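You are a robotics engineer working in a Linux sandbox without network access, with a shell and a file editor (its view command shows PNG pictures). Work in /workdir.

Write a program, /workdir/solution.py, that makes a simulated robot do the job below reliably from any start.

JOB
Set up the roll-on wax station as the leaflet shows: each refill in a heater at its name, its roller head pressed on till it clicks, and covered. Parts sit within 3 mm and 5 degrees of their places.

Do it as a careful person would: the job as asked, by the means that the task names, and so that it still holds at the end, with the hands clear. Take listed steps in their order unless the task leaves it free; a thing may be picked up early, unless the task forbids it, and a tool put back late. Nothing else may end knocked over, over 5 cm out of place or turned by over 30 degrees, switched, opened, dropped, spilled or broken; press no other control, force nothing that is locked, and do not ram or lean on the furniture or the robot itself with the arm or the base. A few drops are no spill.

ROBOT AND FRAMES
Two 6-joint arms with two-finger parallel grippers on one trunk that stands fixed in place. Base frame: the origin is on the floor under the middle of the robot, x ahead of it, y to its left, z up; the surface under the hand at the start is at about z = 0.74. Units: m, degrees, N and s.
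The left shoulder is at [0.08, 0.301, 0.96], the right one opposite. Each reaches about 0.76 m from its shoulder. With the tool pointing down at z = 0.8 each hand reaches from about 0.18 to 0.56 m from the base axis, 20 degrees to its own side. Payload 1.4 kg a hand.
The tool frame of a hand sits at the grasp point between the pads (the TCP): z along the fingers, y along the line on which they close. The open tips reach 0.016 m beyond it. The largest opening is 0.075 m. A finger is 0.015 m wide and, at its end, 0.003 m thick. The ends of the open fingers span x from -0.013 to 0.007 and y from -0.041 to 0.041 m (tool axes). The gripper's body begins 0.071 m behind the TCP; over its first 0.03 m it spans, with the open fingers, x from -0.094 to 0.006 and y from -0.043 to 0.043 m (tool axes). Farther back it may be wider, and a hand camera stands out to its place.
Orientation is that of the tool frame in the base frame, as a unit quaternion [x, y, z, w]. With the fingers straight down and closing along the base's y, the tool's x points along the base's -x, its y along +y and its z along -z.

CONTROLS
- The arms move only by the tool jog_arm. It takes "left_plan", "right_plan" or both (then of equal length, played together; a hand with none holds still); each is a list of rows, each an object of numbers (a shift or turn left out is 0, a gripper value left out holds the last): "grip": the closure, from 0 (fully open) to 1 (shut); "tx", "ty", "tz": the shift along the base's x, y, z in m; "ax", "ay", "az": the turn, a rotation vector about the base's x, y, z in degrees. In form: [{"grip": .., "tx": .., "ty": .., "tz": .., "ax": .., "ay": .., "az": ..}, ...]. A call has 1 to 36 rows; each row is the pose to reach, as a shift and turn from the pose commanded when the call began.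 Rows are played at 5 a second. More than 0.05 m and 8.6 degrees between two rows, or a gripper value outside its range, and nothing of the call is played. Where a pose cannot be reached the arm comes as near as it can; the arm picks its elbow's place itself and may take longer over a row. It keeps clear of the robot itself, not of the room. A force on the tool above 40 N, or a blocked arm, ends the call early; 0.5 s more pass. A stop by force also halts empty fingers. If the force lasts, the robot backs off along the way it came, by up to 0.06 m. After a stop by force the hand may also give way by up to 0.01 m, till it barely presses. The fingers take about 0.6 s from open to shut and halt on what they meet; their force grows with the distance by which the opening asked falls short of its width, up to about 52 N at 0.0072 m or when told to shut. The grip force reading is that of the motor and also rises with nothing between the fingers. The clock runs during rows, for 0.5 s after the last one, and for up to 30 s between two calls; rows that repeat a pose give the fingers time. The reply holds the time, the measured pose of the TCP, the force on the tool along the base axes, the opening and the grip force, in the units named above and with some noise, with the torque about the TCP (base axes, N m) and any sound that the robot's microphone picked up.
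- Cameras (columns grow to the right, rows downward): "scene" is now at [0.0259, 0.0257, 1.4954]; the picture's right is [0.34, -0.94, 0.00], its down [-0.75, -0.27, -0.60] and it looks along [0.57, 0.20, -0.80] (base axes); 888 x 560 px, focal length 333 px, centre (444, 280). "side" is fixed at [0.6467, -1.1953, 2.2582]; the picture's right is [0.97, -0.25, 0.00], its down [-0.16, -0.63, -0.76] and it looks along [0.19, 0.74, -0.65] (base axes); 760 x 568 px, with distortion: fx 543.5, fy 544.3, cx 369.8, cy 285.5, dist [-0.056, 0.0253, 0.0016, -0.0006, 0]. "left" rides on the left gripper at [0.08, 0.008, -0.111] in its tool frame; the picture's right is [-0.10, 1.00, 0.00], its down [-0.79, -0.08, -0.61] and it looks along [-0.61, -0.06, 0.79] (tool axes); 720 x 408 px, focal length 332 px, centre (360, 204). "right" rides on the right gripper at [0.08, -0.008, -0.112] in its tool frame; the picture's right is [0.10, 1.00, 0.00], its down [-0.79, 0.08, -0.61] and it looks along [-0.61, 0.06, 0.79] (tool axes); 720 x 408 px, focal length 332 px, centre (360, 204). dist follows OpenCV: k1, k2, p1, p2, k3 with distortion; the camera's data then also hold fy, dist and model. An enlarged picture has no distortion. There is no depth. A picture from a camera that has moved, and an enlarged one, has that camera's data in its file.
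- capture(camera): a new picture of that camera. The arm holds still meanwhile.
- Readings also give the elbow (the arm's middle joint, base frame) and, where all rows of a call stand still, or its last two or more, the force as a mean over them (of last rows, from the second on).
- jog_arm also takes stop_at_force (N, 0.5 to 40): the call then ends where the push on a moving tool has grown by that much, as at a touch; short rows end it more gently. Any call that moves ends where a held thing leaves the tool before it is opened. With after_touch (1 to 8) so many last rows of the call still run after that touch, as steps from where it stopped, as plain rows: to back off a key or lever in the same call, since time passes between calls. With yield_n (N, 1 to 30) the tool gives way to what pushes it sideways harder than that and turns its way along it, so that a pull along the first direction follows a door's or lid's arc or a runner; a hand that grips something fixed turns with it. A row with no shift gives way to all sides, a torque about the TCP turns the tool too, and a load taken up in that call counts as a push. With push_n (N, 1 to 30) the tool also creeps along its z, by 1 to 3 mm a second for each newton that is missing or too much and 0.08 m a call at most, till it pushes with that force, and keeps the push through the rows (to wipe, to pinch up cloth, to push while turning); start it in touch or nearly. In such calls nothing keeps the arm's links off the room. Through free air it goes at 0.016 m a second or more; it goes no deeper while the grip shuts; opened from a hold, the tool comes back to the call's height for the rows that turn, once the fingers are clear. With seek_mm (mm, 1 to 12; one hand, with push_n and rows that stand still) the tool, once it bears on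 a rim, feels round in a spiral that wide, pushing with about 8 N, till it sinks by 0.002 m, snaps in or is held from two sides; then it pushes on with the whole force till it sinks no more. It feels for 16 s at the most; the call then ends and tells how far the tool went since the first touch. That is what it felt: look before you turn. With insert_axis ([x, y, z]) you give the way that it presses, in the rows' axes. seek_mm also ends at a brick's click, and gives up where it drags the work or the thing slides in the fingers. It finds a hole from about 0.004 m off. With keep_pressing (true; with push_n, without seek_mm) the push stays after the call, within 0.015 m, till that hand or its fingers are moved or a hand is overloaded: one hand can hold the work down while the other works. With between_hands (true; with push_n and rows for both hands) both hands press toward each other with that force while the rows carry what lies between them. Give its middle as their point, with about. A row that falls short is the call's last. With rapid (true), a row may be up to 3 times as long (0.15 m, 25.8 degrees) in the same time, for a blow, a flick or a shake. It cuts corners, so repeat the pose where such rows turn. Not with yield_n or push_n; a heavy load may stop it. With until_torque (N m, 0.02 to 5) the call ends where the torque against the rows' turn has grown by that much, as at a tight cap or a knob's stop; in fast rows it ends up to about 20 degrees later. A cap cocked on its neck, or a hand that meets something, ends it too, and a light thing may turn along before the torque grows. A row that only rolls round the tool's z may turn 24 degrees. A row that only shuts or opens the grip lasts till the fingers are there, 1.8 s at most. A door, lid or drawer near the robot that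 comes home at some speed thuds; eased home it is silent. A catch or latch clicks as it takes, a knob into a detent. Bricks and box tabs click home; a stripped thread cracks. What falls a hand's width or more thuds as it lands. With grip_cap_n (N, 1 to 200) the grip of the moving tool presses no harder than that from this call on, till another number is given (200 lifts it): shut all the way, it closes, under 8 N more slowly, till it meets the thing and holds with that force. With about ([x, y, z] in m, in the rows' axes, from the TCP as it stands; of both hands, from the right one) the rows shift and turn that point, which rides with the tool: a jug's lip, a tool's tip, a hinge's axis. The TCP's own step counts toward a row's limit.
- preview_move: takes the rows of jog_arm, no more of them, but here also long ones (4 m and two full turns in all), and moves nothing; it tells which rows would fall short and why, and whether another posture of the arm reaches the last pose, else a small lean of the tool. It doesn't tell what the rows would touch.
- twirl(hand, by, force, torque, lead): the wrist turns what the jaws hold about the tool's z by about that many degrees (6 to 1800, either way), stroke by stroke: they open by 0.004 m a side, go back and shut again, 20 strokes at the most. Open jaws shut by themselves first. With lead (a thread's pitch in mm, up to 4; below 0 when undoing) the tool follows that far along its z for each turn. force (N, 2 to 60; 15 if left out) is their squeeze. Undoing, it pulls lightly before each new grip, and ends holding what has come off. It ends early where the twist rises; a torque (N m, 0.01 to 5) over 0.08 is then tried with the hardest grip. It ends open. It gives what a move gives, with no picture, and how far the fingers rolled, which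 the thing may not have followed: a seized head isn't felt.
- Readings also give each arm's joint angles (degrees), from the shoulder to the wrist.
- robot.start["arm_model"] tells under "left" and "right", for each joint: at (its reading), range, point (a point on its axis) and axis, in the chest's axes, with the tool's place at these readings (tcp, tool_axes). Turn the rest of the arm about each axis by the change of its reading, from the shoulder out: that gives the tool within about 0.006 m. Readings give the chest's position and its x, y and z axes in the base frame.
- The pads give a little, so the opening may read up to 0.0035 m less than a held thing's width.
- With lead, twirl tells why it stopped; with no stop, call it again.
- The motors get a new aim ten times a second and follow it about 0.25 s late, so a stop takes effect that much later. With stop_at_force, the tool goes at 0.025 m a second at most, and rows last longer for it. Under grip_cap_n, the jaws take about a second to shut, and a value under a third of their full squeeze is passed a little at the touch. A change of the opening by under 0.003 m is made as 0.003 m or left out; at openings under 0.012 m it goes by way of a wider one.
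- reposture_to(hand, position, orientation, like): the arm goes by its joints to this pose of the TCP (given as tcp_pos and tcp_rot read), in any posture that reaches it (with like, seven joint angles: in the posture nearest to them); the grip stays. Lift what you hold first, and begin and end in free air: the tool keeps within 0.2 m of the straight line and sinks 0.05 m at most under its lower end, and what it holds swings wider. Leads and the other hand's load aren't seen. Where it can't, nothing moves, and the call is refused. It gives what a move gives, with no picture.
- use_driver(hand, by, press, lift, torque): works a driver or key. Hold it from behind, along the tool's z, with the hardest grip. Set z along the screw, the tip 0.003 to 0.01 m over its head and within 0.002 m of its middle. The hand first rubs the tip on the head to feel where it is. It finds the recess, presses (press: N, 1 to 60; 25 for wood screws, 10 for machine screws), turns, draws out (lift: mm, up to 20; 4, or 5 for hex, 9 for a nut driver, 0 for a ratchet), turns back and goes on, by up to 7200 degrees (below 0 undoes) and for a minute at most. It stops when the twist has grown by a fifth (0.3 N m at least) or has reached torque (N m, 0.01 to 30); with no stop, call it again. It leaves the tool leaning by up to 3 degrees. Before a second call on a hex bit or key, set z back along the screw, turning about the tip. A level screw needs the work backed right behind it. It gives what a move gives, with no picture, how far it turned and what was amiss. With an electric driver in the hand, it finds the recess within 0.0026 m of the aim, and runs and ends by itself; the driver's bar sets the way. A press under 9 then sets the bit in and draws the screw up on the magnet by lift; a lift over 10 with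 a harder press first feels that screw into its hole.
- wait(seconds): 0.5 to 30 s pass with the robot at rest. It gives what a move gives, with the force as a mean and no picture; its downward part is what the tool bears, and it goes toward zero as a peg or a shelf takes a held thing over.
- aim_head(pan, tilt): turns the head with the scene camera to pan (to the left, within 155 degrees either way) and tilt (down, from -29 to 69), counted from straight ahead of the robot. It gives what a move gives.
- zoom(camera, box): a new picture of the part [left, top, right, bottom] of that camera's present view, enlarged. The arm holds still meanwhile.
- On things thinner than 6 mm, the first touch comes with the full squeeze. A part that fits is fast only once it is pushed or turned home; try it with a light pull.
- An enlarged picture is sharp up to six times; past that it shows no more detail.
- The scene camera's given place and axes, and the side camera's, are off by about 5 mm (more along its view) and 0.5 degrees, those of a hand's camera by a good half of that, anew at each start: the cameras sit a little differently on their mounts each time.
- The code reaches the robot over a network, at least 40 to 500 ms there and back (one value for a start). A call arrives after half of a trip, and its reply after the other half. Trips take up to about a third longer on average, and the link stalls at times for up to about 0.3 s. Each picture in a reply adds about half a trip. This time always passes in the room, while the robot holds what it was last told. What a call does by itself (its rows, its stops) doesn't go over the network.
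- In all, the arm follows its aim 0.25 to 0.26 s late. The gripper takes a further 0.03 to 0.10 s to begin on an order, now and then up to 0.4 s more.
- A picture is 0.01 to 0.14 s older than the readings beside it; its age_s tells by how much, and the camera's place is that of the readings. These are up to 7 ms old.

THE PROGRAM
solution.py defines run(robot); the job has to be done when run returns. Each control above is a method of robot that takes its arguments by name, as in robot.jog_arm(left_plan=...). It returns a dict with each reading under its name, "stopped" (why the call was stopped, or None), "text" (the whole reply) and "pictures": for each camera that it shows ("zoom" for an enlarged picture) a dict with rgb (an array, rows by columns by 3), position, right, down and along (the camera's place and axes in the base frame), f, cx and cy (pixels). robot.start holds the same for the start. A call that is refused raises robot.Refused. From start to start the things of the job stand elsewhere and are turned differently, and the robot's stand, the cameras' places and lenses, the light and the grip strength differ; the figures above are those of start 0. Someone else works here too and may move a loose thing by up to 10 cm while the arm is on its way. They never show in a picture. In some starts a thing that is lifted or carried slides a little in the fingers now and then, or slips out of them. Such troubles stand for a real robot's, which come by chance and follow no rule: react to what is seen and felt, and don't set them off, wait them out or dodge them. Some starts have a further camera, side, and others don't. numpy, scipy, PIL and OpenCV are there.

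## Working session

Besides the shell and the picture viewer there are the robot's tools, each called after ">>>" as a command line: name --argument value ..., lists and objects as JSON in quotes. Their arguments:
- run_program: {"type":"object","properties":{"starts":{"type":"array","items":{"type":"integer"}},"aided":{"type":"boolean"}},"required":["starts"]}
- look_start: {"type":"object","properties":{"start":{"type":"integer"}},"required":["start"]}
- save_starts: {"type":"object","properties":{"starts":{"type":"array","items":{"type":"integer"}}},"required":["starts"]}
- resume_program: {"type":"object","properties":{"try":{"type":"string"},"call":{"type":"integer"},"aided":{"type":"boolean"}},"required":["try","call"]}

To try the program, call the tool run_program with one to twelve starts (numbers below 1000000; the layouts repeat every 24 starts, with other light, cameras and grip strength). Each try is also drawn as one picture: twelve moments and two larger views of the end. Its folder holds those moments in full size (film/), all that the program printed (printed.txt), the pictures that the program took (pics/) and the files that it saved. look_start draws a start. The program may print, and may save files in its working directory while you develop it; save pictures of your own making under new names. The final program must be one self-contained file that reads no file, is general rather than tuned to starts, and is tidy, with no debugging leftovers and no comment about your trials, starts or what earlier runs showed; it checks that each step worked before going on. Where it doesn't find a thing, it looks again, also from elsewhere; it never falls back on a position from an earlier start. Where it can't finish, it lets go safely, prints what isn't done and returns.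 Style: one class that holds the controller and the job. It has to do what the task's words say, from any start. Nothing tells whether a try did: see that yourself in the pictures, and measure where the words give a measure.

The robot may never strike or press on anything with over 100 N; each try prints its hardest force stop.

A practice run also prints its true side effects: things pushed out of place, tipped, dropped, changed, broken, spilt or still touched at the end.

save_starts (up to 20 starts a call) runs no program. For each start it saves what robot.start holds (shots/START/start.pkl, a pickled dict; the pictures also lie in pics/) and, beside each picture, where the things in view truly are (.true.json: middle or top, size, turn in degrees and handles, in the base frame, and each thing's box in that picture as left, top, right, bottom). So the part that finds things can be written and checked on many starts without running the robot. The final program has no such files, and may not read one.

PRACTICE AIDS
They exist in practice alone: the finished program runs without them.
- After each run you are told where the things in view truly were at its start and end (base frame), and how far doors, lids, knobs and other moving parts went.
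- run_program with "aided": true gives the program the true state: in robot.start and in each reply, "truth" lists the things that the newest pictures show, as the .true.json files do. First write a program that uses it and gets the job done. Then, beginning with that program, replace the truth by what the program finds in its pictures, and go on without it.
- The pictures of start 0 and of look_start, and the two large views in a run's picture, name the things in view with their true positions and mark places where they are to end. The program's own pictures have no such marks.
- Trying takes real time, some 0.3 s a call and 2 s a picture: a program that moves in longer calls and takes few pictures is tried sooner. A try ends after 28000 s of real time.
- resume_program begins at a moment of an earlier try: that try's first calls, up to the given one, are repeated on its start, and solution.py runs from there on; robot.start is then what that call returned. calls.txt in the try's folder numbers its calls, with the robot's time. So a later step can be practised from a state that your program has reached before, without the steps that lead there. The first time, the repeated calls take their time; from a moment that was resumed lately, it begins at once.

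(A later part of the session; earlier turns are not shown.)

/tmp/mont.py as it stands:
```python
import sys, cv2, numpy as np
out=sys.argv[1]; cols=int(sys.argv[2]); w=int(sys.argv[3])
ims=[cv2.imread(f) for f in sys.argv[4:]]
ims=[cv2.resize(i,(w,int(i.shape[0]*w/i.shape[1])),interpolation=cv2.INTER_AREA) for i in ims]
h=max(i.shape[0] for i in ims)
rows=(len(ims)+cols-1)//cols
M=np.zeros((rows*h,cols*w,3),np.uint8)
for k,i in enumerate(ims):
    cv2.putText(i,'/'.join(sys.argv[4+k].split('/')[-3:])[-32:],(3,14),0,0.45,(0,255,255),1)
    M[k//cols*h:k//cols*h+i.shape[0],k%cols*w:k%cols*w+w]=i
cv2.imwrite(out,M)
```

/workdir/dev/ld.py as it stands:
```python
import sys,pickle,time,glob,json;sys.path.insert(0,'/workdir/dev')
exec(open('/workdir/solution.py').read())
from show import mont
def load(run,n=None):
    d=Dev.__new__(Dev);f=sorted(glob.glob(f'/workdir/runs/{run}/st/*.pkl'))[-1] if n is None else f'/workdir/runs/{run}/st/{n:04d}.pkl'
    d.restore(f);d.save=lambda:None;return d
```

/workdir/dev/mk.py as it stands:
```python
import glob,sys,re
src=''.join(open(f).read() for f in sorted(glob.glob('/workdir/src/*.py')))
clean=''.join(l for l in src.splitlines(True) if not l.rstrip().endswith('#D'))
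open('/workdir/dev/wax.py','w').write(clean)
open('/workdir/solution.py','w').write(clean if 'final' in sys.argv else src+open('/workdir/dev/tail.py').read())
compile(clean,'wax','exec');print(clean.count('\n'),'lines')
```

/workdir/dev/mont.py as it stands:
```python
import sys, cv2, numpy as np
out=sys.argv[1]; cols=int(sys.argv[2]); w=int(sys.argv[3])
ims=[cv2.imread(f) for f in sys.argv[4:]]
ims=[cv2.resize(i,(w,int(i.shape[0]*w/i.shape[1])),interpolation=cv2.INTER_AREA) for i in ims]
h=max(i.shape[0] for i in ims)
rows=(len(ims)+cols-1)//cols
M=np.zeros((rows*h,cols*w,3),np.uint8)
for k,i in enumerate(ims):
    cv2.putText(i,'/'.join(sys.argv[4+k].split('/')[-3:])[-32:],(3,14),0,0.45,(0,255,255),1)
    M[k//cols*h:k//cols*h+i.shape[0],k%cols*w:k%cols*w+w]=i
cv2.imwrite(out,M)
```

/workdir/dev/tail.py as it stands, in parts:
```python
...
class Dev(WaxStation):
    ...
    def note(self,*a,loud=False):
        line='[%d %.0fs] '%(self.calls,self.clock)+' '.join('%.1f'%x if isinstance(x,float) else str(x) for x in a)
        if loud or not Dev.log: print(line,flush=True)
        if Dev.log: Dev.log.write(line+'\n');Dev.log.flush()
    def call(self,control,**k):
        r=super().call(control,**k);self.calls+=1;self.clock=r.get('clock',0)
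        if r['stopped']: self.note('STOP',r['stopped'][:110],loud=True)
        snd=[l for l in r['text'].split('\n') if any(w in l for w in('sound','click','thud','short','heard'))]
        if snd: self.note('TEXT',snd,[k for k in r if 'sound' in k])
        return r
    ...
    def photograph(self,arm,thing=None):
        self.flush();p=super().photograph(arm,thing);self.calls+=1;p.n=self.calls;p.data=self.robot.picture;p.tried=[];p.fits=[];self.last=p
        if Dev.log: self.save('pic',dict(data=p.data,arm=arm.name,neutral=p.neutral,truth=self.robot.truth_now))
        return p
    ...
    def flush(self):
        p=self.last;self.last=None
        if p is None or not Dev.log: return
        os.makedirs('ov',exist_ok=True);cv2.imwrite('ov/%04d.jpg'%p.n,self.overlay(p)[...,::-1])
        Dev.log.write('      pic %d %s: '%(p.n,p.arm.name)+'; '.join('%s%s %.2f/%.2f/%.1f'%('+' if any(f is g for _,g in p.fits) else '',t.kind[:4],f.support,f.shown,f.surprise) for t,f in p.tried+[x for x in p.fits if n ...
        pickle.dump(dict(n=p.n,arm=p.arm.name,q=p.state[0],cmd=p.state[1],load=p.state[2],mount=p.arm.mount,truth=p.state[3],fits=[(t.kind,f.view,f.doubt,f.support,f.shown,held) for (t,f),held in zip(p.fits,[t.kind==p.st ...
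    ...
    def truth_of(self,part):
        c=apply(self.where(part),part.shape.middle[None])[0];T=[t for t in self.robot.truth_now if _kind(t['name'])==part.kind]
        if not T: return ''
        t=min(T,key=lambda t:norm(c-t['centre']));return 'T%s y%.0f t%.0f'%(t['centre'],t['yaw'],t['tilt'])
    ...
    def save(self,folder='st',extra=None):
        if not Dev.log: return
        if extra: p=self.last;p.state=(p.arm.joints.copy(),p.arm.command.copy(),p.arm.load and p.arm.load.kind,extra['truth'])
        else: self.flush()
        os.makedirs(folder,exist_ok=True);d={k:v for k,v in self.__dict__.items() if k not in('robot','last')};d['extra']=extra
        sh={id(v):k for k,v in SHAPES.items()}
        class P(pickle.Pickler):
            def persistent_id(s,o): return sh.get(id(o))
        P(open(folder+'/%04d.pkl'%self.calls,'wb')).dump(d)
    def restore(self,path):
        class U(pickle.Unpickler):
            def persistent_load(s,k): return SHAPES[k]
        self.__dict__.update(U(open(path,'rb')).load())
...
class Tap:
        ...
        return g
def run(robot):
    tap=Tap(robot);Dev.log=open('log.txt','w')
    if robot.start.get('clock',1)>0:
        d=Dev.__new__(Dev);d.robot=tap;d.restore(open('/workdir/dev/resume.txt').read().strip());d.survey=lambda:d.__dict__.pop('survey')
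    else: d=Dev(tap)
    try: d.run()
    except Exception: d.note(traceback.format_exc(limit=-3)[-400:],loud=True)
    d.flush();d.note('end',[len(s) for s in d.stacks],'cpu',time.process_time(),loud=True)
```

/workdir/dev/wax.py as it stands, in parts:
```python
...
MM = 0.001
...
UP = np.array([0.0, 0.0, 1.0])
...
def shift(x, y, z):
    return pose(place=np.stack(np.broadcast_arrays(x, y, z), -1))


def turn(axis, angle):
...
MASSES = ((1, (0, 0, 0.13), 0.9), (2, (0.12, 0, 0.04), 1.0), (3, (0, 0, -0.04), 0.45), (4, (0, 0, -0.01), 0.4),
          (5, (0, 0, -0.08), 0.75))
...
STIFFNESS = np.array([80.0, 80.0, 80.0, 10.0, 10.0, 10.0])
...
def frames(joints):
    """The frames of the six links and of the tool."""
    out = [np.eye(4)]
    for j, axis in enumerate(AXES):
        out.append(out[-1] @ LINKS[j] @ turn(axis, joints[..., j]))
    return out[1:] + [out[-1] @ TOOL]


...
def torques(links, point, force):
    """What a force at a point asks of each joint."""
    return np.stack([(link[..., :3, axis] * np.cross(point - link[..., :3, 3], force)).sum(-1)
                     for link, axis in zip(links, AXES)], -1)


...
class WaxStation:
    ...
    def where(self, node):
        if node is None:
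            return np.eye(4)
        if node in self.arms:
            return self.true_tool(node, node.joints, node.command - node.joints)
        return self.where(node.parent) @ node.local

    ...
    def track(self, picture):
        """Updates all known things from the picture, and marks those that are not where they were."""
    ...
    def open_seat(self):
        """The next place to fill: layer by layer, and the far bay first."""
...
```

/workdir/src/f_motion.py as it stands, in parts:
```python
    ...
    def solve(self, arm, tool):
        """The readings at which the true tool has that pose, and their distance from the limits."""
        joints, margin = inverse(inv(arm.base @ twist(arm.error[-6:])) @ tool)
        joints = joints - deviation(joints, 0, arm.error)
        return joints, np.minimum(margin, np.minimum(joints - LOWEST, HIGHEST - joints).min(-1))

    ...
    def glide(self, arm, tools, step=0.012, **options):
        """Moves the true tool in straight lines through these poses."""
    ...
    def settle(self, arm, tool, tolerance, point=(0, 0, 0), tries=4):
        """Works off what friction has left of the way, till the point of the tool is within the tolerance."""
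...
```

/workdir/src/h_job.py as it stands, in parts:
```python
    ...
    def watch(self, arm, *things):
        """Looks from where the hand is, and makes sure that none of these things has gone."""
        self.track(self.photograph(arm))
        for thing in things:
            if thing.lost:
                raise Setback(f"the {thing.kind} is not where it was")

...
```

>>> run_program --starts '[0,2,4]' --aided true

```text
start 0: the program ran to its end; ended at 750 s after 427 calls; force stops 0; side effects: wax head2 is still touched; picture: runs/014_start0/film.png
truly, at the start (base frame, m): wax heater dock middle [0.486, 0.042, 0.759], turned -8.0 degrees; heater sleeve middle [0.493, 0.363, 0.798], turned -71.0 degrees; honey wax refill middle [0.501, -0.137, 0.807], turned -88.0 degrees; roller cover middle [0.362, 0.498, 0.76], turned -136.0 degrees; heater sleeve middle [0.39, 0.268, 0.798], turned -162.0 degrees; rose wax refill middle [0.547, -0.212, 0.807], turned -93.0 degrees; roller cover middle [0.36, 0.444, 0.76], turned 39.0 degrees; heater sleeve middle [0.581, 0.348, 0.798], turned 172.0 degrees; aloe wax refill middle [0.491, -0.288, 0.807], turned -84.0 degrees; roller cover middle [0.413, 0.35, 0.76], turned -91.0 degrees; wide roller head middle [0.343, -0.241, 0.751], turned 76.0 degrees; medium roller head middle [0.395, -0.14, 0.759], turned 75.0 degrees; narrow roller head middle [0.451, -0.196, 0.759], turned 83.0 degrees; right wax station board middle [0.492, -0.209, 0.748], turned -93.0 degrees; left wax station board middle [0.475, 0.403, 0.744], turned -80.0 degrees
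truly, at the end (base frame, m): wax heater dock middle [0.486, 0.042, 0.759], turned -8.0 degrees; heater sleeve middle [0.402, 0.059, 0.804], turned 172.0 degrees; honey wax refill middle [0.402, 0.058, 0.825], turned -8.0 degrees; roller cover middle [0.362, 0.498, 0.76], turned -136.0 degrees; heater sleeve middle [0.57, 0.036, 0.804], turned 172.0 degrees; rose wax refill middle [0.486, 0.048, 0.825], turned -9.0 degrees; roller cover middle [0.36, 0.444, 0.76], turned 39.0 degrees; heater sleeve middle [0.486, 0.048, 0.804], turned 171.0 degrees; aloe wax refill middle [0.57, 0.036, 0.825], turned -8.0 degrees; roller cover middle [0.413, 0.35, 0.76], turned -91.0 degrees; wide roller head middle [0.343, -0.241, 0.751], turned 76.0 degrees; medium roller head middle [0.395, -0.14, 0.759], turned 75.0 degrees; narrow roller head middle [0.559, 0.026, 0.983], turned 171.0 degrees; wax station leaflet middle [0.76, 0.132, 0.873], turned -86.0 degrees; right wax station board middle [0.492, -0.209, 0.748], turned -93.0 degrees; left wax station board middle [0.475, 0.403, 0.744], turned -80.0 degrees
[103 188s] SETBACK the dock is not where it was
[424 741s] STOP stopped in row 3 (right hand): the arm was blocked; the commanded pose is now the measured one
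[424 741s] SETBACK the right arm was stopped in row 3 (right hand): the arm was blocked; the commanded pose is now the measured one
[425 743s] SETBACK no grasp brings the narrow head to its place
[426 747s] SETBACK no grasp brings the narrow head to its place
[427 750s] SETBACK no grasp brings the narrow head to its place
[427 750s] st recent call last):
  File "solution.py", line 1364, in advance
    step = self.plan(parts, seat)
  File "solution.py", line 1477, in plan
    self.save();s=super().plan(parts,seat)
                  ~~~~~~~~~~~~^^^^^^^^^^^^
  File "solution.py", line 1173, in plan
    raise Setback(f"no grasp brings the {seat.kind} to its place")
<run_path>.Setback: no grasp brings the narrow head to its place

[427 750s] end [2, 2, 2] cpu 120.9

start 2: the program ran to its end; ended at 304 s after 107 calls; force stops 0; side effects: none; picture: runs/014_start2/film.png
truly, at the start (base frame, m): wax heater dock middle [0.456, 0.041, 0.759], turned 42.0 degrees; heater sleeve middle [0.389, 0.237, 0.798], turned -24.0 degrees; honey wax refill middle [0.566, -0.245, 0.807], turned 81.0 degrees; roller cover middle [0.513, 0.43, 0.76], turned -30.0 degrees; heater sleeve middle [0.288, 0.374, 0.757], turned 116.0 degrees; rose wax refill middle [0.525, -0.319, 0.807], turned -99.0 degrees; roller cover middle [0.393, 0.322, 0.76], turned 127.0 degrees; heater sleeve middle [0.522, 0.237, 0.798], turned -29.0 degrees; aloe wax refill middle [0.468, -0.363, 0.807], turned 165.0 degrees; roller cover middle [0.451, 0.237, 0.76], turned -84.0 degrees; wide roller head middle [0.362, -0.366, 0.759], turned 53.0 degrees; medium roller head middle [0.448, -0.245, 0.759], turned -179.0 degrees; narrow roller head middle [0.347, -0.292, 0.757],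 turned 172.0 degrees; left wax station board middle [0.491, 0.327, 0.744], turned -84.0 degrees; right wax station board middle [0.471, -0.311, 0.748], turned -99.0 degrees
truly, at the end (base frame, m): wax heater dock middle [0.456, 0.041, 0.759], turned 42.0 degrees; heater sleeve middle [0.389, 0.237, 0.798], turned -24.0 degrees; honey wax refill middle [0.566, -0.245, 0.807], turned 81.0 degrees; roller cover middle [0.513, 0.43, 0.76], turned -30.0 degrees; heater sleeve middle [0.288, 0.374, 0.757], turned 116.0 degrees; rose wax refill middle [0.525, -0.319, 0.807], turned -99.0 degrees; roller cover middle [0.393, 0.322, 0.76], turned 127.0 degrees; heater sleeve middle [0.522, 0.237, 0.798], turned -29.0 degrees; aloe wax refill middle [0.468, -0.363, 0.807], turned 165.0 degrees; roller cover middle [0.451, 0.237, 0.76], turned -84.0 degrees; wide roller head middle [0.362, -0.366, 0.759], turned 53.0 degrees; medium roller head middle [0.448, -0.245, 0.759], turned -179.0 degrees; narrow roller head middle [0.347, -0.292, 0.757], turned 172.0 degrees; right wax station board middle [0.471, -0.311, 0.748], turned -99.0 degrees; left wax station board middle [0.491, 0.327, 0.744], turned -84.0 degrees
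[103 280s] SETBACK no grasp brings the sleeve to its place
[105 289s] SETBACK no grasp brings the sleeve to its place
[106 296s] SETBACK no grasp brings the sleeve to its place
[107 304s] SETBACK no grasp brings the sleeve to its place
[107 304s] k (most recent call last):
  File "solution.py", line 1364, in advance
    step = self.plan(parts, seat)
  File "solution.py", line 1477, in plan
    self.save();s=super().plan(parts,seat)
                  ~~~~~~~~~~~~^^^^^^^^^^^^
  File "solution.py", line 1173, in plan
    raise Setback(f"no grasp brings the {seat.kind} to its place")
<run_path>.Setback: no grasp brings the sleeve to its place

[107 304s] end [0, 0, 0] cpu 70.9

start 4: the program ran to its end; ended at 432 s after 143 calls; force stops 0; side effects: none; picture: runs/014_start4/film.png
truly, at the start (base frame, m): wax heater dock middle [0.499, -0.119, 0.759], turned -178.0 degrees; heater sleeve middle [0.625, 0.108, 0.757], turned -82.0 degrees; honey wax refill middle [0.537, -0.275, 0.807], turned -90.0 degrees; roller cover middle [0.377, 0.262, 0.76], turned -77.0 degrees; heater sleeve middle [0.546, 0.2, 0.798], turned -153.0 degrees; rose wax refill middle [0.537, -0.36, 0.807], turned -90.0 degrees; roller cover middle [0.449, 0.169, 0.76], turned 71.0 degrees; heater sleeve middle [0.47, 0.283, 0.798], turned 1.0 degrees; aloe wax refill middle [0.484, -0.411, 0.807], turned 157.0 degrees; roller cover middle [0.358, 0.131, 0.76], turned -44.0 degrees; wide roller head middle [0.377, -0.472, 0.759], turned 21.0 degrees; medium roller head middle [0.457, -0.287, 0.759], turned -11.0 degrees; narrow roller head middle [0.33, -0.283, 0.751], turned -121.0 degrees; left wax station board middle [0.447, 0.195, 0.744], turned -94.0 degrees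; right wax station board middle [0.482, -0.36, 0.748], turned -90.0 degrees
truly, at the end (base frame, m): wax heater dock middle [0.499, -0.119, 0.759], turned -178.0 degrees; heater sleeve middle [0.625, 0.108, 0.757], turned -82.0 degrees; honey wax refill middle [0.537, -0.275, 0.807], turned -90.0 degrees; roller cover middle [0.377, 0.262, 0.76], turned -77.0 degrees; heater sleeve middle [0.546, 0.2, 0.798], turned -153.0 degrees; rose wax refill middle [0.537, -0.36, 0.807], turned -90.0 degrees; roller cover middle [0.449, 0.169, 0.76], turned 71.0 degrees; heater sleeve middle [0.47, 0.283, 0.798], turned 1.0 degrees; aloe wax refill middle [0.484, -0.411, 0.807], turned 157.0 degrees; roller cover middle [0.358, 0.131, 0.76], turned -44.0 degrees; wide roller head middle [0.377, -0.472, 0.759], turned 21.0 degrees; medium roller head middle [0.457, -0.287, 0.759], turned -11.0 degrees; narrow roller head middle [0.33, -0.283, 0.751], turned -121.0 degrees; right wax station board middle [0.482, -0.36, 0.748], turned -90.0 degrees; left wax station board middle [0.447, 0.195, 0.744], turned -94.0 degrees
[137 396s] SETBACK no grasp brings the sleeve to its place
[139 410s] SETBACK no grasp brings the sleeve to its place
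[141 421s] SETBACK no grasp brings the sleeve to its place
[143 432s] SETBACK no grasp brings the sleeve to its place
[143 432s] k (most recent call last):
  File "solution.py", line 1364, in advance
    step = self.plan(parts, seat)
  File "solution.py", line 1477, in plan
    self.save();s=super().plan(parts,seat)
                  ~~~~~~~~~~~~^^^^^^^^^^^^
  File "solution.py", line 1173, in plan
    raise Setback(f"no grasp brings the {seat.kind} to its place")
<run_path>.Setback: no grasp brings the sleeve to its place

[143 432s] end [0, 0, 0] cpu 162.1
```

```bash
cd /workdir; for r in 0 2 4; do grep "survey" runs/014_start$r/log.txt; done; grep "^\[" runs/014_start0/log.txt | awk '{n=substr($1,2)+0} n>330' | cut -c1-200
```

```text
[45 87s] survey: missing [] cpu 33.3
[103 280s] survey: missing ['leaflet'] cpu 48.0
[103 293s] survey: missing ['leaflet'] cpu 92.3
[333 586s]    ready [-5 -9] [ 0.1 -1.3 97.2] [ 8.  -4.1 -0.4] lag [ 0.2 -1.8 -0.4 -1.6  0.  -0.3] T[0.48, 0.041, 0.921] y-10 t10
[334 587s]    landed [ 0.4  2.  85.5] [ 8.5 -4.4 -0.2] lag [-0.2  0.8  1.1 -1.6  0.6  0.4] T[0.482, 0.043, 0.912] y-10 t11
[335 589s]    swept [-3.8 -5.3 83.5] [ 8.9 -5.3  0.2] lag [-0.2 -1.3  0.4 -0.1  0.5 -0. ] T[0.475, 0.037, 0.908] y-9 t11
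[337 590s]    straight [-0.5 -3.3 69.7] [-1.3  0.4  0. ] lag [ 0.2  0.3 -0.8  0.4 -0.1  0.1] T[0.486, 0.047, 0.895] y-9 t0
[338 593s]    down [-1.8 -2.3  1.8] [-1.1  0.1 -0.1] lag [-0.3  0.5  0.7 -1.   1.3 -0.5] T[0.486, 0.048, 0.828] y-9 t1
[342 604s]    after [-0.   0.2  0.1] [ 0.1 -0.  -0.1] lag [ 0.1  0.1  0.1 -0.  -0.4  0.3] T[0.486, 0.048, 0.825] y-9 t0
[342 604s] plan honey refill [ 51. -14.  75.] up 1.0 right FINAL cost 1.0 w49 tilt pick 37 put 35
[350 620s] grasp [-0.7 -0.9 -0.3] [-0.2 -0.1 -0. ] 48.7
[354 626s]    hover [ -1.8  -2.  112.3] [1.7 1.  0.4] lag [ 0.3 -1.5  0.7 -1.4  0.6  0.3] T[0.4, 0.055, 0.937] y-7 t1
[360 633s]    ready [-5 -9] [  3.9  -0.3 101.9] [ 8.6 -4.8 -0.4] lag [ 0.4 -1.6 -0.3 -1.2  0.5 -0.4] T[0.399, 0.05, 0.926] y-8 t8
[361 634s]    landed [ 0.1 -2.6 90.6] [ 8.3 -4.5 -0.4] lag [ 0.3  0.1  1.3 -2.5  0.6 -0.2] T[0.396, 0.047, 0.916] y-8 t8
[362 636s]    swept [-0.4 -2.6 92.1] [ 9.6 -5.6 -0.3] lag [ 0.3 -0.9  1.3 -0.4  0.3 -0.2] T[0.394, 0.047, 0.916] y-8 t9
[364 638s]    straight [-0.3 -1.1 87.4] [0.3 0.2 0.1] lag [ 0.5  1.5  0.5 -0.9 -0.9  0.3] T[0.401, 0.056, 0.913] y-8 t2
[371 645s]    ready [ 5 -9] [ -1.2   0.3 101.2] [ 8.5  4.9 -0.2] lag [-0.2 -1.3 -0.4 -1.   0.8  0.3] T[0.404, 0.049, 0.925] y-7 t10
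[372 646s]    landed [-2.6  1.7 86.1] [ 8.8  4.8 -0.3] lag [ 0.1 -0.8  0.2 -0.3  0.9 -0.1] T[0.404, 0.05, 0.911] y-7 t10
[373 648s]    swept [-0.1 -4.9 80.7] [8.5 5.7 0.1] lag [-0.6  0.7 -1.1  0.7  0.4  0.7] T[0.406, 0.044, 0.906] y-7 t10
[375 650s]    straight [-1.1 -0.  71.8] [ 1.   0.3 -0.1] lag [ 0.1  0.6 -1.   0.8 -0.3 -0.2] T[0.401, 0.056, 0.897] y-8 t1
[376 653s]    down [-1.2  1.6  5.1] [0.4 0.3 0.1] lag [ 0.2  0.8 -0.   0.3 -0.8 -0. ] T[0.401, 0.06, 0.831] y-8 t2
[380 662s]    after [0.  0.2 0.2] [-0.2  0.3 -0.4] lag [ 0.3 -0.7 -0.4  0.2 -0.7  0.2] T[0.402, 0.058, 0.825] y-8 t0
[380 662s] plan narrow head [ 44. -20.  76.] up -0.3 right stage [ 42. -28.  76.] cost 6.0 w49 tilt pick -3 put -3
[387 679s] grasp [-2.7  0.7 -3.1] [-0.7 -0.6  0.1] 48.7
[399 700s] plan narrow head [ 42. -28.  77.] up -0.3 right FINAL cost 3.0 w49 tilt pick -43 put 65
[406 712s] grasp [ 1.6 -0.2 -1.1] [ 0.  -0.3 -0.4] 48.7
[410 722s]    hover [-1.2 -0.1 36.9] [ 2.1 -0.7 -0.2] lag [ 0.3 -1.5  0.9 -1.   0.4  0.4] T[0.572, 0.04, 0.929] y173 t5
[413 726s]    ready [-5 11] [-2.3  3.8 18.2] [-10.6  -5.4  -0.1] lag [-0.1 -1.   1.  -1.4  0.8 -0.7] T[0.574, 0.032, 0.91] y174 t11
[414 727s]    landed [-1.6  1.9  5.9] [-10.9  -5.3  -0.1] lag [-0.1  1.3  0.4 -0.5  0.6  0. ] T[0.574, 0.032, 0.899] y173 t11
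[415 729s]    swept [-0.3 -1.4  7.9] [-11.4  -4.4  -0.6] lag [ 0.6 -0.8  0.6  0.2 -0.3 -0.1] T[0.572, 0.036, 0.9] y173 t11
[417 731s]    straight [-2.  -1.   7.4] [-0.9  0.6  0.8] lag [ 0.4  1.4  0.3  0.2 -1.4  0.4] T[0.572, 0.039, 0.9] y173 t0
[418 732s]    down [-2.4 -2.9  7.4] [-1.7  0.6  0.5] lag [ 0.3  1.2  0.8  1.1 -1.6  0.5] T[0.573, 0.04, 0.901] y173 t1
[419 734s]    press 5 [-1.5, -1.1, 7.5] [-0.01, 0.08, -0.02] [-1.82, -1.06, 9.25] [-1.8 -0.9  4.7] [-1.2  0.3  0.4] lag [ 0.2  3.   2.1  5.  -3.8  0.9] T[0.573, 0.039, 0.9] y173 t0
[420 735s]    press 10 [-0.2, 0.5, 12.0] [0.0, 0.05, 0.0] [-0.63, -0.2, 12.67] [-1.5  1.3  2.4] [-0.7 -0.1  0.2] lag [ 0.2  5.1  3.3  8.  -6.   0.8] T[0.573, 0.038, 0.9] y173 t0
[421 737s]    press 15 [-0.3, -0.1, 16.5] [0.2, 0.1, 0.01] [-0.5, 0.15, 16.15] [0.7 0.7 0.4] [-0.3 -0.5  0.3] lag [ 0.1  7.2  4.6 11.  -8.2  0.7] T[0.573, 0.038, 0.9] y173 t0
[422 738s]    press 20 [-0.1, -0.2, 21.5] [0.07, 0.06, 0.02] [-0.31, -0.34, 21.44] [ 2.6  1.9 -3.3] [-0.  -1.   0.2] lag [  0.1   9.2   5.4  14.5 -10.6   0.7] T[0.573, 0.038, 0.9] y173 t0
[423 739s]    press 25 [-0.6, -1.0, 24.7] [0.2, 0.0, 0.04] [-0.89, -0.19, 24.67] [  2.8   3.9 -10.5] [ 0.5 -1.7  0.1] lag [  0.2  10.6   6.9  17.6 -12.9   0.5] T[0.573, 0.037, 0.9] y173 t0
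[424 741s] STOP stopped in row 3 (right hand): the arm was blocked; the commanded pose is now the measured one
[424 741s] SETBACK the right arm was stopped in row 3 (right hand): the arm was blocked; the commanded pose is now the measured one
[425 743s] SETBACK no grasp brings the narrow head to its place
[426 747s] SETBACK no grasp brings the narrow head to its place
[427 750s] SETBACK no grasp brings the narrow head to its place
[427 750s] st recent call last):
[427 750s] end [2, 2, 2] cpu 120.9
```

```bash
cd /workdir && python3 - <<'E'
s=open('dev/tail.py').read()
a=s.index('def run(robot):')
s=s[:a]+'''def run(robot):
    tap=Tap(robot);Dev.log=open('log.txt','w')
    if robot.start.get('clock',1)>0:
        how=open('/workdir/dev/resume.txt').read().split();d=Dev.__new__(Dev);d.robot=tap;d.restore(how[0]);d.survey=lambda:d.__dict__.pop('survey')
        if len(how)>1: d.run=lambda:exec(open(how[1]).read(),dict(globals(),d=d))
    else: d=Dev(tap)
    try: d.run()
    except Exception: d.note(traceback.format_exc(limit=-3)[-400:],loud=True)
    d.flush();d.note('end',[len(s) for s in d.stacks],'cpu',time.process_time(),loud=True)
'''
open('dev/tail.py','w').write(s)
E
cat > dev/x0.py <<'E'
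arm=[a for a in d.arms if a.load][0];part=arm.load;seat=d.open_seat()
flip=turn(2,np.pi*((inv(d.where(seat.parent))@d.where(part))[0,0]<0));step=Record(arm=arm,flip=flip)
def tool(h,x=0,y=0): return d.where(seat.parent)@seat.local@shift(x*MM,y*MM,h*MM)@flip@inv(part.local)
def foot(tag):
    d.foot(tag,part,seat,step);d.note('        refill',d.truth_of(seat.parent))
def shot(name):
    p=d.photograph(arm,part);cv2.imwrite(name+'.png',p.data['rgb'][...,::-1]);d.track(p)
E
cat > dev/x1.py <<'E'
exec(open('/workdir/dev/x0.py').read())
d.watch(arm);d.glide(arm,[tool(16)]);d.watch(arm);d.settle(arm,tool(13),(1,1,4),part.local[:3,3]);shot('a');foot('ready')
d.glide(arm,[tool(5)],step=.004);shot('b');foot('landed')
r=d.call('jog_arm',**{arm.name+'_plan':[{}]*2},push_n=20,seek_mm=5,insert_axis=[0,0,-1]);d.note(r['text'][:200],'...',r['text'][-500:])
shot('c');foot('sought')
E
echo "/workdir/runs/014_start0/pic/0410.pkl /workdir/dev/x1.py" > dev/resume.txt; python3 dev/mk.py; ls runs/014_start0/pic | tail -4
```

```text
1392 lines
0408.pkl
0410.pkl
0412.pkl
0417.pkl
```

>>> resume_program --try "014_start0" --call 410 --aided true

```text
start 0: the program ran to its end; ended at 723 s after 1 calls; force stops 0; side effects: wax head2 is still touched; picture: runs/015_start0/film.png
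truly, at the start (base frame, m): wax heater dock middle [0.486, 0.042, 0.759], turned -8.0 degrees; heater sleeve middle [0.493, 0.363, 0.798], turned -71.0 degrees; honey wax refill middle [0.501, -0.137, 0.807], turned -88.0 degrees; roller cover middle [0.362, 0.498, 0.76], turned -136.0 degrees; heater sleeve middle [0.39, 0.268, 0.798], turned -162.0 degrees; rose wax refill middle [0.547, -0.212, 0.807], turned -93.0 degrees; roller cover middle [0.36, 0.444, 0.76], turned 39.0 degrees; heater sleeve middle [0.581, 0.348, 0.798], turned 172.0 degrees; aloe wax refill middle [0.491, -0.288, 0.807], turned -84.0 degrees; roller cover middle [0.413, 0.35, 0.76], turned -91.0 degrees; wide roller head middle [0.343, -0.241, 0.751], turned 76.0 degrees; medium roller head middle [0.395, -0.14, 0.759], turned 75.0 degrees; narrow roller head middle [0.451, -0.196, 0.759], turned 83.0 degrees; right wax station board middle [0.492, -0.209, 0.748], turned -93.0 degrees; left wax station board middle [0.475, 0.403, 0.744], turned -80.0 degrees
truly, at the end (base frame, m): wax heater dock middle [0.486, 0.042, 0.759], turned -8.0 degrees; heater sleeve middle [0.402, 0.059, 0.804], turned 172.0 degrees; honey wax refill middle [0.402, 0.058, 0.825], turned -8.0 degrees; roller cover middle [0.362, 0.498, 0.76], turned -136.0 degrees; heater sleeve middle [0.57, 0.036, 0.804], turned 173.0 degrees; rose wax refill middle [0.486, 0.048, 0.825], turned -9.0 degrees; roller cover middle [0.36, 0.444, 0.76], turned 39.0 degrees; heater sleeve middle [0.486, 0.048, 0.804], turned 171.0 degrees; aloe wax refill middle [0.57, 0.036, 0.825], turned -7.0 degrees; roller cover middle [0.413, 0.35, 0.76], turned -91.0 degrees; wide roller head middle [0.343, -0.241, 0.751], turned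 76.0 degrees; medium roller head middle [0.395, -0.14, 0.759], turned 75.0 degrees; narrow roller head middle [0.572, 0.04, 0.929], turned 173.0 degrees; wax station leaflet middle [0.76, 0.132, 0.873], turned -86.0 degrees; right wax station board middle [0.492, -0.209, 0.748], turned -93.0 degrees; left wax station board middle [0.475, 0.403, 0.744], turned -80.0 degrees
[411 722s] ct(data=p.data,arm=arm.name,neutral=p.neutral,truth=self.robot.truth_now))
                ~~~~~~~~~^^^^^^^^^^^^^^^^^^^^^^^^^^^^^^^^^^^^^^^^^^^^^^^^^^^^^^^^^^^^^^^^^^^^^^^^^^^^^^^^^^^
  File "solution.py", line 1471, in save
    P(open(folder+'/%04d.pkl'%self.calls,'wb')).dump(d)
    ~~~~~~~~~~~~~~~~~~~~~~~~~~~~~~~~~~~~~~~~~~~~~~~~^^^
AttributeError: Can't get local object 'run.<locals>.<lambda>'

[411 722s] end [2, 2, 2] cpu 1.2
```

```bash
cd /workdir && sed -i "s/if k not in('robot','last')/if k not in('robot','last','run','survey')/; s/d.survey=lambda:d.__dict__.pop('survey')/d.survey=lambda:None/" dev/tail.py && python3 dev/mk.py
```

```text
1392 lines
```

>>> resume_program --try "014_start0" --call 410 --aided true

```text
start 0: the program ran to its end; ended at 748 s after 8 calls; force stops 0; side effects: wax head2 is still touched; picture: runs/016_start0/film.png
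truly, at the start (base frame, m): wax heater dock middle [0.486, 0.042, 0.759], turned -8.0 degrees; heater sleeve middle [0.493, 0.363, 0.798], turned -71.0 degrees; honey wax refill middle [0.501, -0.137, 0.807], turned -88.0 degrees; roller cover middle [0.362, 0.498, 0.76], turned -136.0 degrees; heater sleeve middle [0.39, 0.268, 0.798], turned -162.0 degrees; rose wax refill middle [0.547, -0.212, 0.807], turned -93.0 degrees; roller cover middle [0.36, 0.444, 0.76], turned 39.0 degrees; heater sleeve middle [0.581, 0.348, 0.798], turned 172.0 degrees; aloe wax refill middle [0.491, -0.288, 0.807], turned -84.0 degrees; roller cover middle [0.413, 0.35, 0.76], turned -91.0 degrees; wide roller head middle [0.343, -0.241, 0.751], turned 76.0 degrees; medium roller head middle [0.395, -0.14, 0.759], turned 75.0 degrees; narrow roller head middle [0.451, -0.196, 0.759], turned 83.0 degrees; right wax station board middle [0.492, -0.209, 0.748], turned -93.0 degrees; left wax station board middle [0.475, 0.403, 0.744], turned -80.0 degrees
truly, at the end (base frame, m): wax heater dock middle [0.486, 0.042, 0.759], turned -8.0 degrees; heater sleeve middle [0.402, 0.059, 0.804], turned 172.0 degrees; honey wax refill middle [0.402, 0.058, 0.825], turned -8.0 degrees; roller cover middle [0.362, 0.498, 0.76], turned -136.0 degrees; heater sleeve middle [0.572, 0.04, 0.805], turned 172.0 degrees; rose wax refill middle [0.486, 0.048, 0.825], turned -9.0 degrees; roller cover middle [0.36, 0.444, 0.76], turned 39.0 degrees; heater sleeve middle [0.486, 0.048, 0.804], turned 171.0 degrees; aloe wax refill middle [0.573, 0.042, 0.827], turned -8.0 degrees; roller cover middle [0.413, 0.35, 0.76], turned -91.0 degrees; wide roller head middle [0.343, -0.241, 0.751], turned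 76.0 degrees; medium roller head middle [0.395, -0.14, 0.759], turned 75.0 degrees; narrow roller head middle [0.572, 0.048, 0.904], turned 174.0 degrees; wax station leaflet middle [0.76, 0.132, 0.873], turned -86.0 degrees; right wax station board middle [0.492, -0.209, 0.748], turned -93.0 degrees; left wax station board middle [0.475, 0.403, 0.744], turned -80.0 degrees
[418 747s] end [2, 2, 2] cpu 2.1
```

```bash
cd /workdir && R=$(ls -d runs/* | tail -1); grep -v " pic " $R/log.txt | cut -c1-700; python3 dev/mont.py /tmp/a.png 3 520 $R/[abc].png
```

```text
[414 724s]    ready [ 0.5  0.4 12.9] [ 1.  -0.5  0.3] lag [-0.2 -1.1  0.2 -0.5  0.6 -0.3] T[0.57, 0.038, 0.906] y173 t3
[414 724s]         refill T[0.57, 0.036, 0.825] y-7 t0
[416 727s]    landed [ 0.1 -1.2  6.8] [ 0.5 -0.   0.2] lag [-0.1 -0.9  0.7 -0.4  0.4 -0.1] T[0.571, 0.039, 0.9] y173 t2
[416 727s]         refill T[0.57, 0.037, 0.826] y-7 t0
[417 747s] clock: 747.4
left_tcp_pos: [0.2601, 0.4404, 1.0111]
left_tcp_rot: [-0.216, 0.967, 0.03, 0.131]
left_ft_force: [3.1, 0.2, 0.8]
left_mean force: [1.93, 0.53, 0.88]
left_torque: [0.06, 0.0, 0.0]
left_gri ... t_mean force: [-0.45, -1.59, 8.31]
right_torque: [-0.03, 0.18, 0.11]
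right_gripper_width: 0.0484
right_grip_force: 30.6
right_joint angles: [22.3, 52.7, 0.0, 74.4, -7.8, 34.3, -31.7]
right_elbow: [0.273, -0.2131, 1.1201]
right joints allow a turn about the tool's z of: [150.0, -80.0]
the right tool went since the first touch: [0.001, 0.0033, 0.0016]
chest position: [-0.0002, 0.0001, 0.9602]
chest axes: [[1.0, 0.0, 0.0003], [0.0, 1.0, 0.0002], [-0.0003, -0.0002, 1.0]]
head pan, tilt: [19.6, 53.0]
[418 747s]    sought [  1.1 -14.9   7.5] [-4.2  7.7  2.3] lag [ -0.5   0.8 -10.8  22.5  -2.8   2.9] T[0.572, 0.048, 0.904] y174 t10
[418 747s]         refill T[0.573, 0.042, 0.827] y-8 t5
[418 747s] end [2, 2, 2] cpu 2.1
```

View /tmp/a.png

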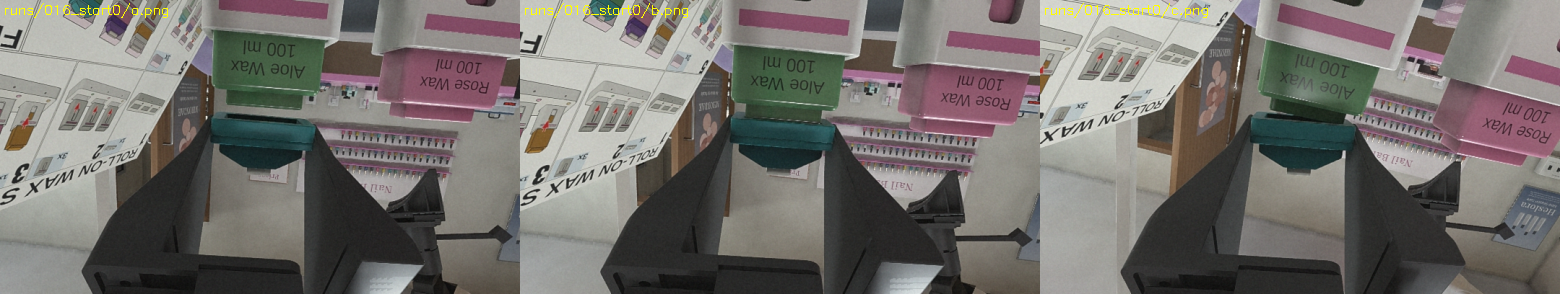

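```bash
cd /workdir
cat > dev/fr.py <<'E'
exec(open('/workdir/dev/ld.py').read())
def items(f):
    with open(f,'rb') as h:
        while True:
            try: yield pickle.load(h)
            except EOFError: return
def gravity(q):
    links=frames(q);return sum(torques(links,links[j][...,:3,:]@np.r_[place,1],-9.8*mass*UP)*(np.arange(6)<=j) for j,place,mass in MASSES)
if __name__=='__main__':
  for run_ in sys.argv[1:]:
    P=list(items(f'/workdir/runs/{run_}/plays.pkl'))
    for side in('left','right'):
        S=[p for p in P if p['arm']==side and not p['stopped'] and not any(w in('stroke','let_go') for w in p['who']) and ('travel' in p['who'] or 'aim' in p['who'] or 'go_above' in p['who'] or 'lift' in p['who'])]
        print(run_,side,len(S))
        for j in range(6):
            X=[];Y=[]
            for p in S:
                c=p['path'][:,j];k=len(c)-1;d=np.sign(c[-1]-c[-2])
                while k>0 and (c[k]-c[k-1])*d>=0: k-=1
                if abs(c[-1]-c[k])>radians(4): g=gravity(p['q'])[j];X.append([1,d,g,d*abs(g),(p['load'] is not None and 'refill' in p['load'])*1.]);Y.append(np.degrees(c[-1]-p['q'][j]))
            X=np.array(X);Y=np.array(Y)
            if len(Y)>8:
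                w=np.linalg.solve(X.T@X+np.diag([0,0,.01,.01,.1]),X.T@Y);print('  J',j,len(Y),'const %.2f fric %.2f grav %.3f loadfric %.3f refill %.2f'%tuple(w),'res %.2f'%np.std(Y-X@w),'g %.1f..%.1f'%(X[:,2].min(),X[:,2].max()))
E
OMP_NUM_THREADS=1 python3 dev/fr.py 014_start0 014_start2 014_start4
```

```text
014_start0 left 47
  J 0 36 const -0.01 fric 0.29 grav 0.000 loadfric 0.000 refill -0.19 res 0.11 g 0.0..0.0
  J 1 37 const 0.37 fric 0.46 grav -0.074 loadfric 0.043 refill -0.11 res 0.28 g 4.1..12.7
  J 2 43 const 0.49 fric -0.05 grav -0.139 loadfric 0.105 refill -0.16 res 0.42 g 4.2..6.3
  J 3 44 const 0.05 fric 0.47 grav -0.515 loadfric -0.072 refill -0.33 res 0.38 g -0.6..1.4
  J 4 34 const 0.01 fric 0.42 grav -1.428 loadfric -1.068 refill 0.00 res 0.33 g -0.3..0.5
  J 5 39 const 0.04 fric 0.37 grav -0.000 loadfric -0.000 refill 0.00 res 0.21 g -0.0..0.0
014_start0 right 38
  J 0 29 const -0.08 fric 0.27 grav 0.000 loadfric 0.000 refill 0.23 res 0.15 g 0.0..0.0
  J 1 34 const 0.25 fric 0.70 grav -0.062 loadfric 0.001 refill -0.13 res 0.58 g 4.1..13.2
  J 2 34 const -3.23 fric 3.01 grav 0.646 loadfric -0.492 refill -0.58 res 0.87 g 3.6..6.2
  J 3 35 const -0.21 fric 0.63 grav -1.167 loadfric -1.340 refill 0.75 res 1.03 g -0.6..1.5
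  J 4 28 const 0.16 fric 0.63 grav -1.033 loadfric -0.613 refill 0.14 res 0.27 g -0.4..0.5
  J 5 29 const 0.09 fric 0.38 grav 0.000 loadfric -0.000 refill -0.02 res 0.26 g -0.0..0.0
014_start2 left 30
  J 0 28 const -0.05 fric 0.25 grav 0.000 loadfric 0.000 refill 0.00 res 0.12 g 0.0..0.0
  J 1 27 const 0.13 fric 0.50 grav -0.021 loadfric 0.025 refill 0.00 res 0.16 g 4.1..11.7
  J 2 23 const -5.54 fric -0.93 grav 1.043 loadfric 0.208 refill 0.00 res 0.31 g 4.9..5.8
  J 3 24 const 0.00 fric 0.31 grav -0.065 loadfric 0.375 refill 0.00 res 0.31 g -0.3..0.9
  J 4 24 const 0.10 fric 0.30 grav -0.419 loadfric 0.286 refill 0.00 res 0.15 g -0.3..0.4
  J 5 30 const 0.08 fric 0.48 grav 0.000 loadfric 0.000 refill 0.00 res 0.17 g -0.0..0.0
014_start2 right 25
  J 0 22 const -0.07 fric 0.19 grav 0.000 loadfric 0.000 refill 0.00 res 0.08 g 0.0..0.0
  J 1 24 const -0.00 fric 0.00 grav -0.021 loadfric 0.113 refill 0.00 res 0.18 g 4.1..11.8
  J 2 25 const 0.85 fric -3.70 grav -0.186 loadfric 0.805 refill 0.00 res 0.25 g 5.0..6.0
  J 3 24 const 0.00 fric 0.43 grav -0.101 loadfric 0.341 refill 0.00 res 0.27 g -0.2..1.1
  J 4 16 const 0.02 fric 0.53 grav -0.092 loadfric 0.232 refill 0.00 res 0.14 g -0.4..0.1
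  J 5 25 const 0.02 fric 0.34 grav 0.000 loadfric -0.000 refill 0.00 res 0.15 g -0.0..0.0
014_start4 left 29
  J 0 28 const 0.05 fric 0.31 grav 0.000 loadfric 0.000 refill 0.00 res 0.18 g 0.0..0.0
  J 1 29 const -0.30 fric 0.14 grav 0.014 loadfric 0.067 refill 0.00 res 0.29 g 4.1..11.3
  J 2 28 const -2.68 fric -0.25 grav 0.504 loadfric 0.104 refill 0.00 res 0.51 g 5.1..6.0
  J 3 27 const 0.02 fric 0.41 grav -0.260 loadfric 0.346 refill 0.00 res 0.29 g -0.1..0.9
  J 4 23 const 0.06 fric 0.39 grav -0.359 loadfric 0.218 refill 0.00 res 0.13 g -0.2..0.4
  J 5 27 const 0.01 fric 0.30 grav 0.000 loadfric 0.000 refill 0.00 res 0.25 g -0.0..0.0
014_start4 right 31
  J 0 27 const 0.01 fric 0.23 grav 0.000 loadfric 0.000 refill 0.00 res 0.15 g 0.0..0.0
  J 1 27 const 0.28 fric 0.49 grav -0.048 loadfric 0.048 refill 0.00 res 0.21 g 4.1..11.3
  J 2 27 const -1.66 fric 1.00 grav 0.314 loadfric -0.100 refill 0.00 res 0.33 g 4.5..6.0
  J 3 27 const -0.07 fric 0.39 grav -0.251 loadfric -0.032 refill 0.00 res 0.25 g -0.4..1.0
  J 4 23 const 0.03 fric 0.51 grav -0.250 loadfric -0.268 refill 0.00 res 0.15 g -0.3..0.4
  J 5 30 const 0.06 fric 0.33 grav -0.000 loadfric -0.000 refill 0.00 res 0.18 g -0.0..0.0
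```

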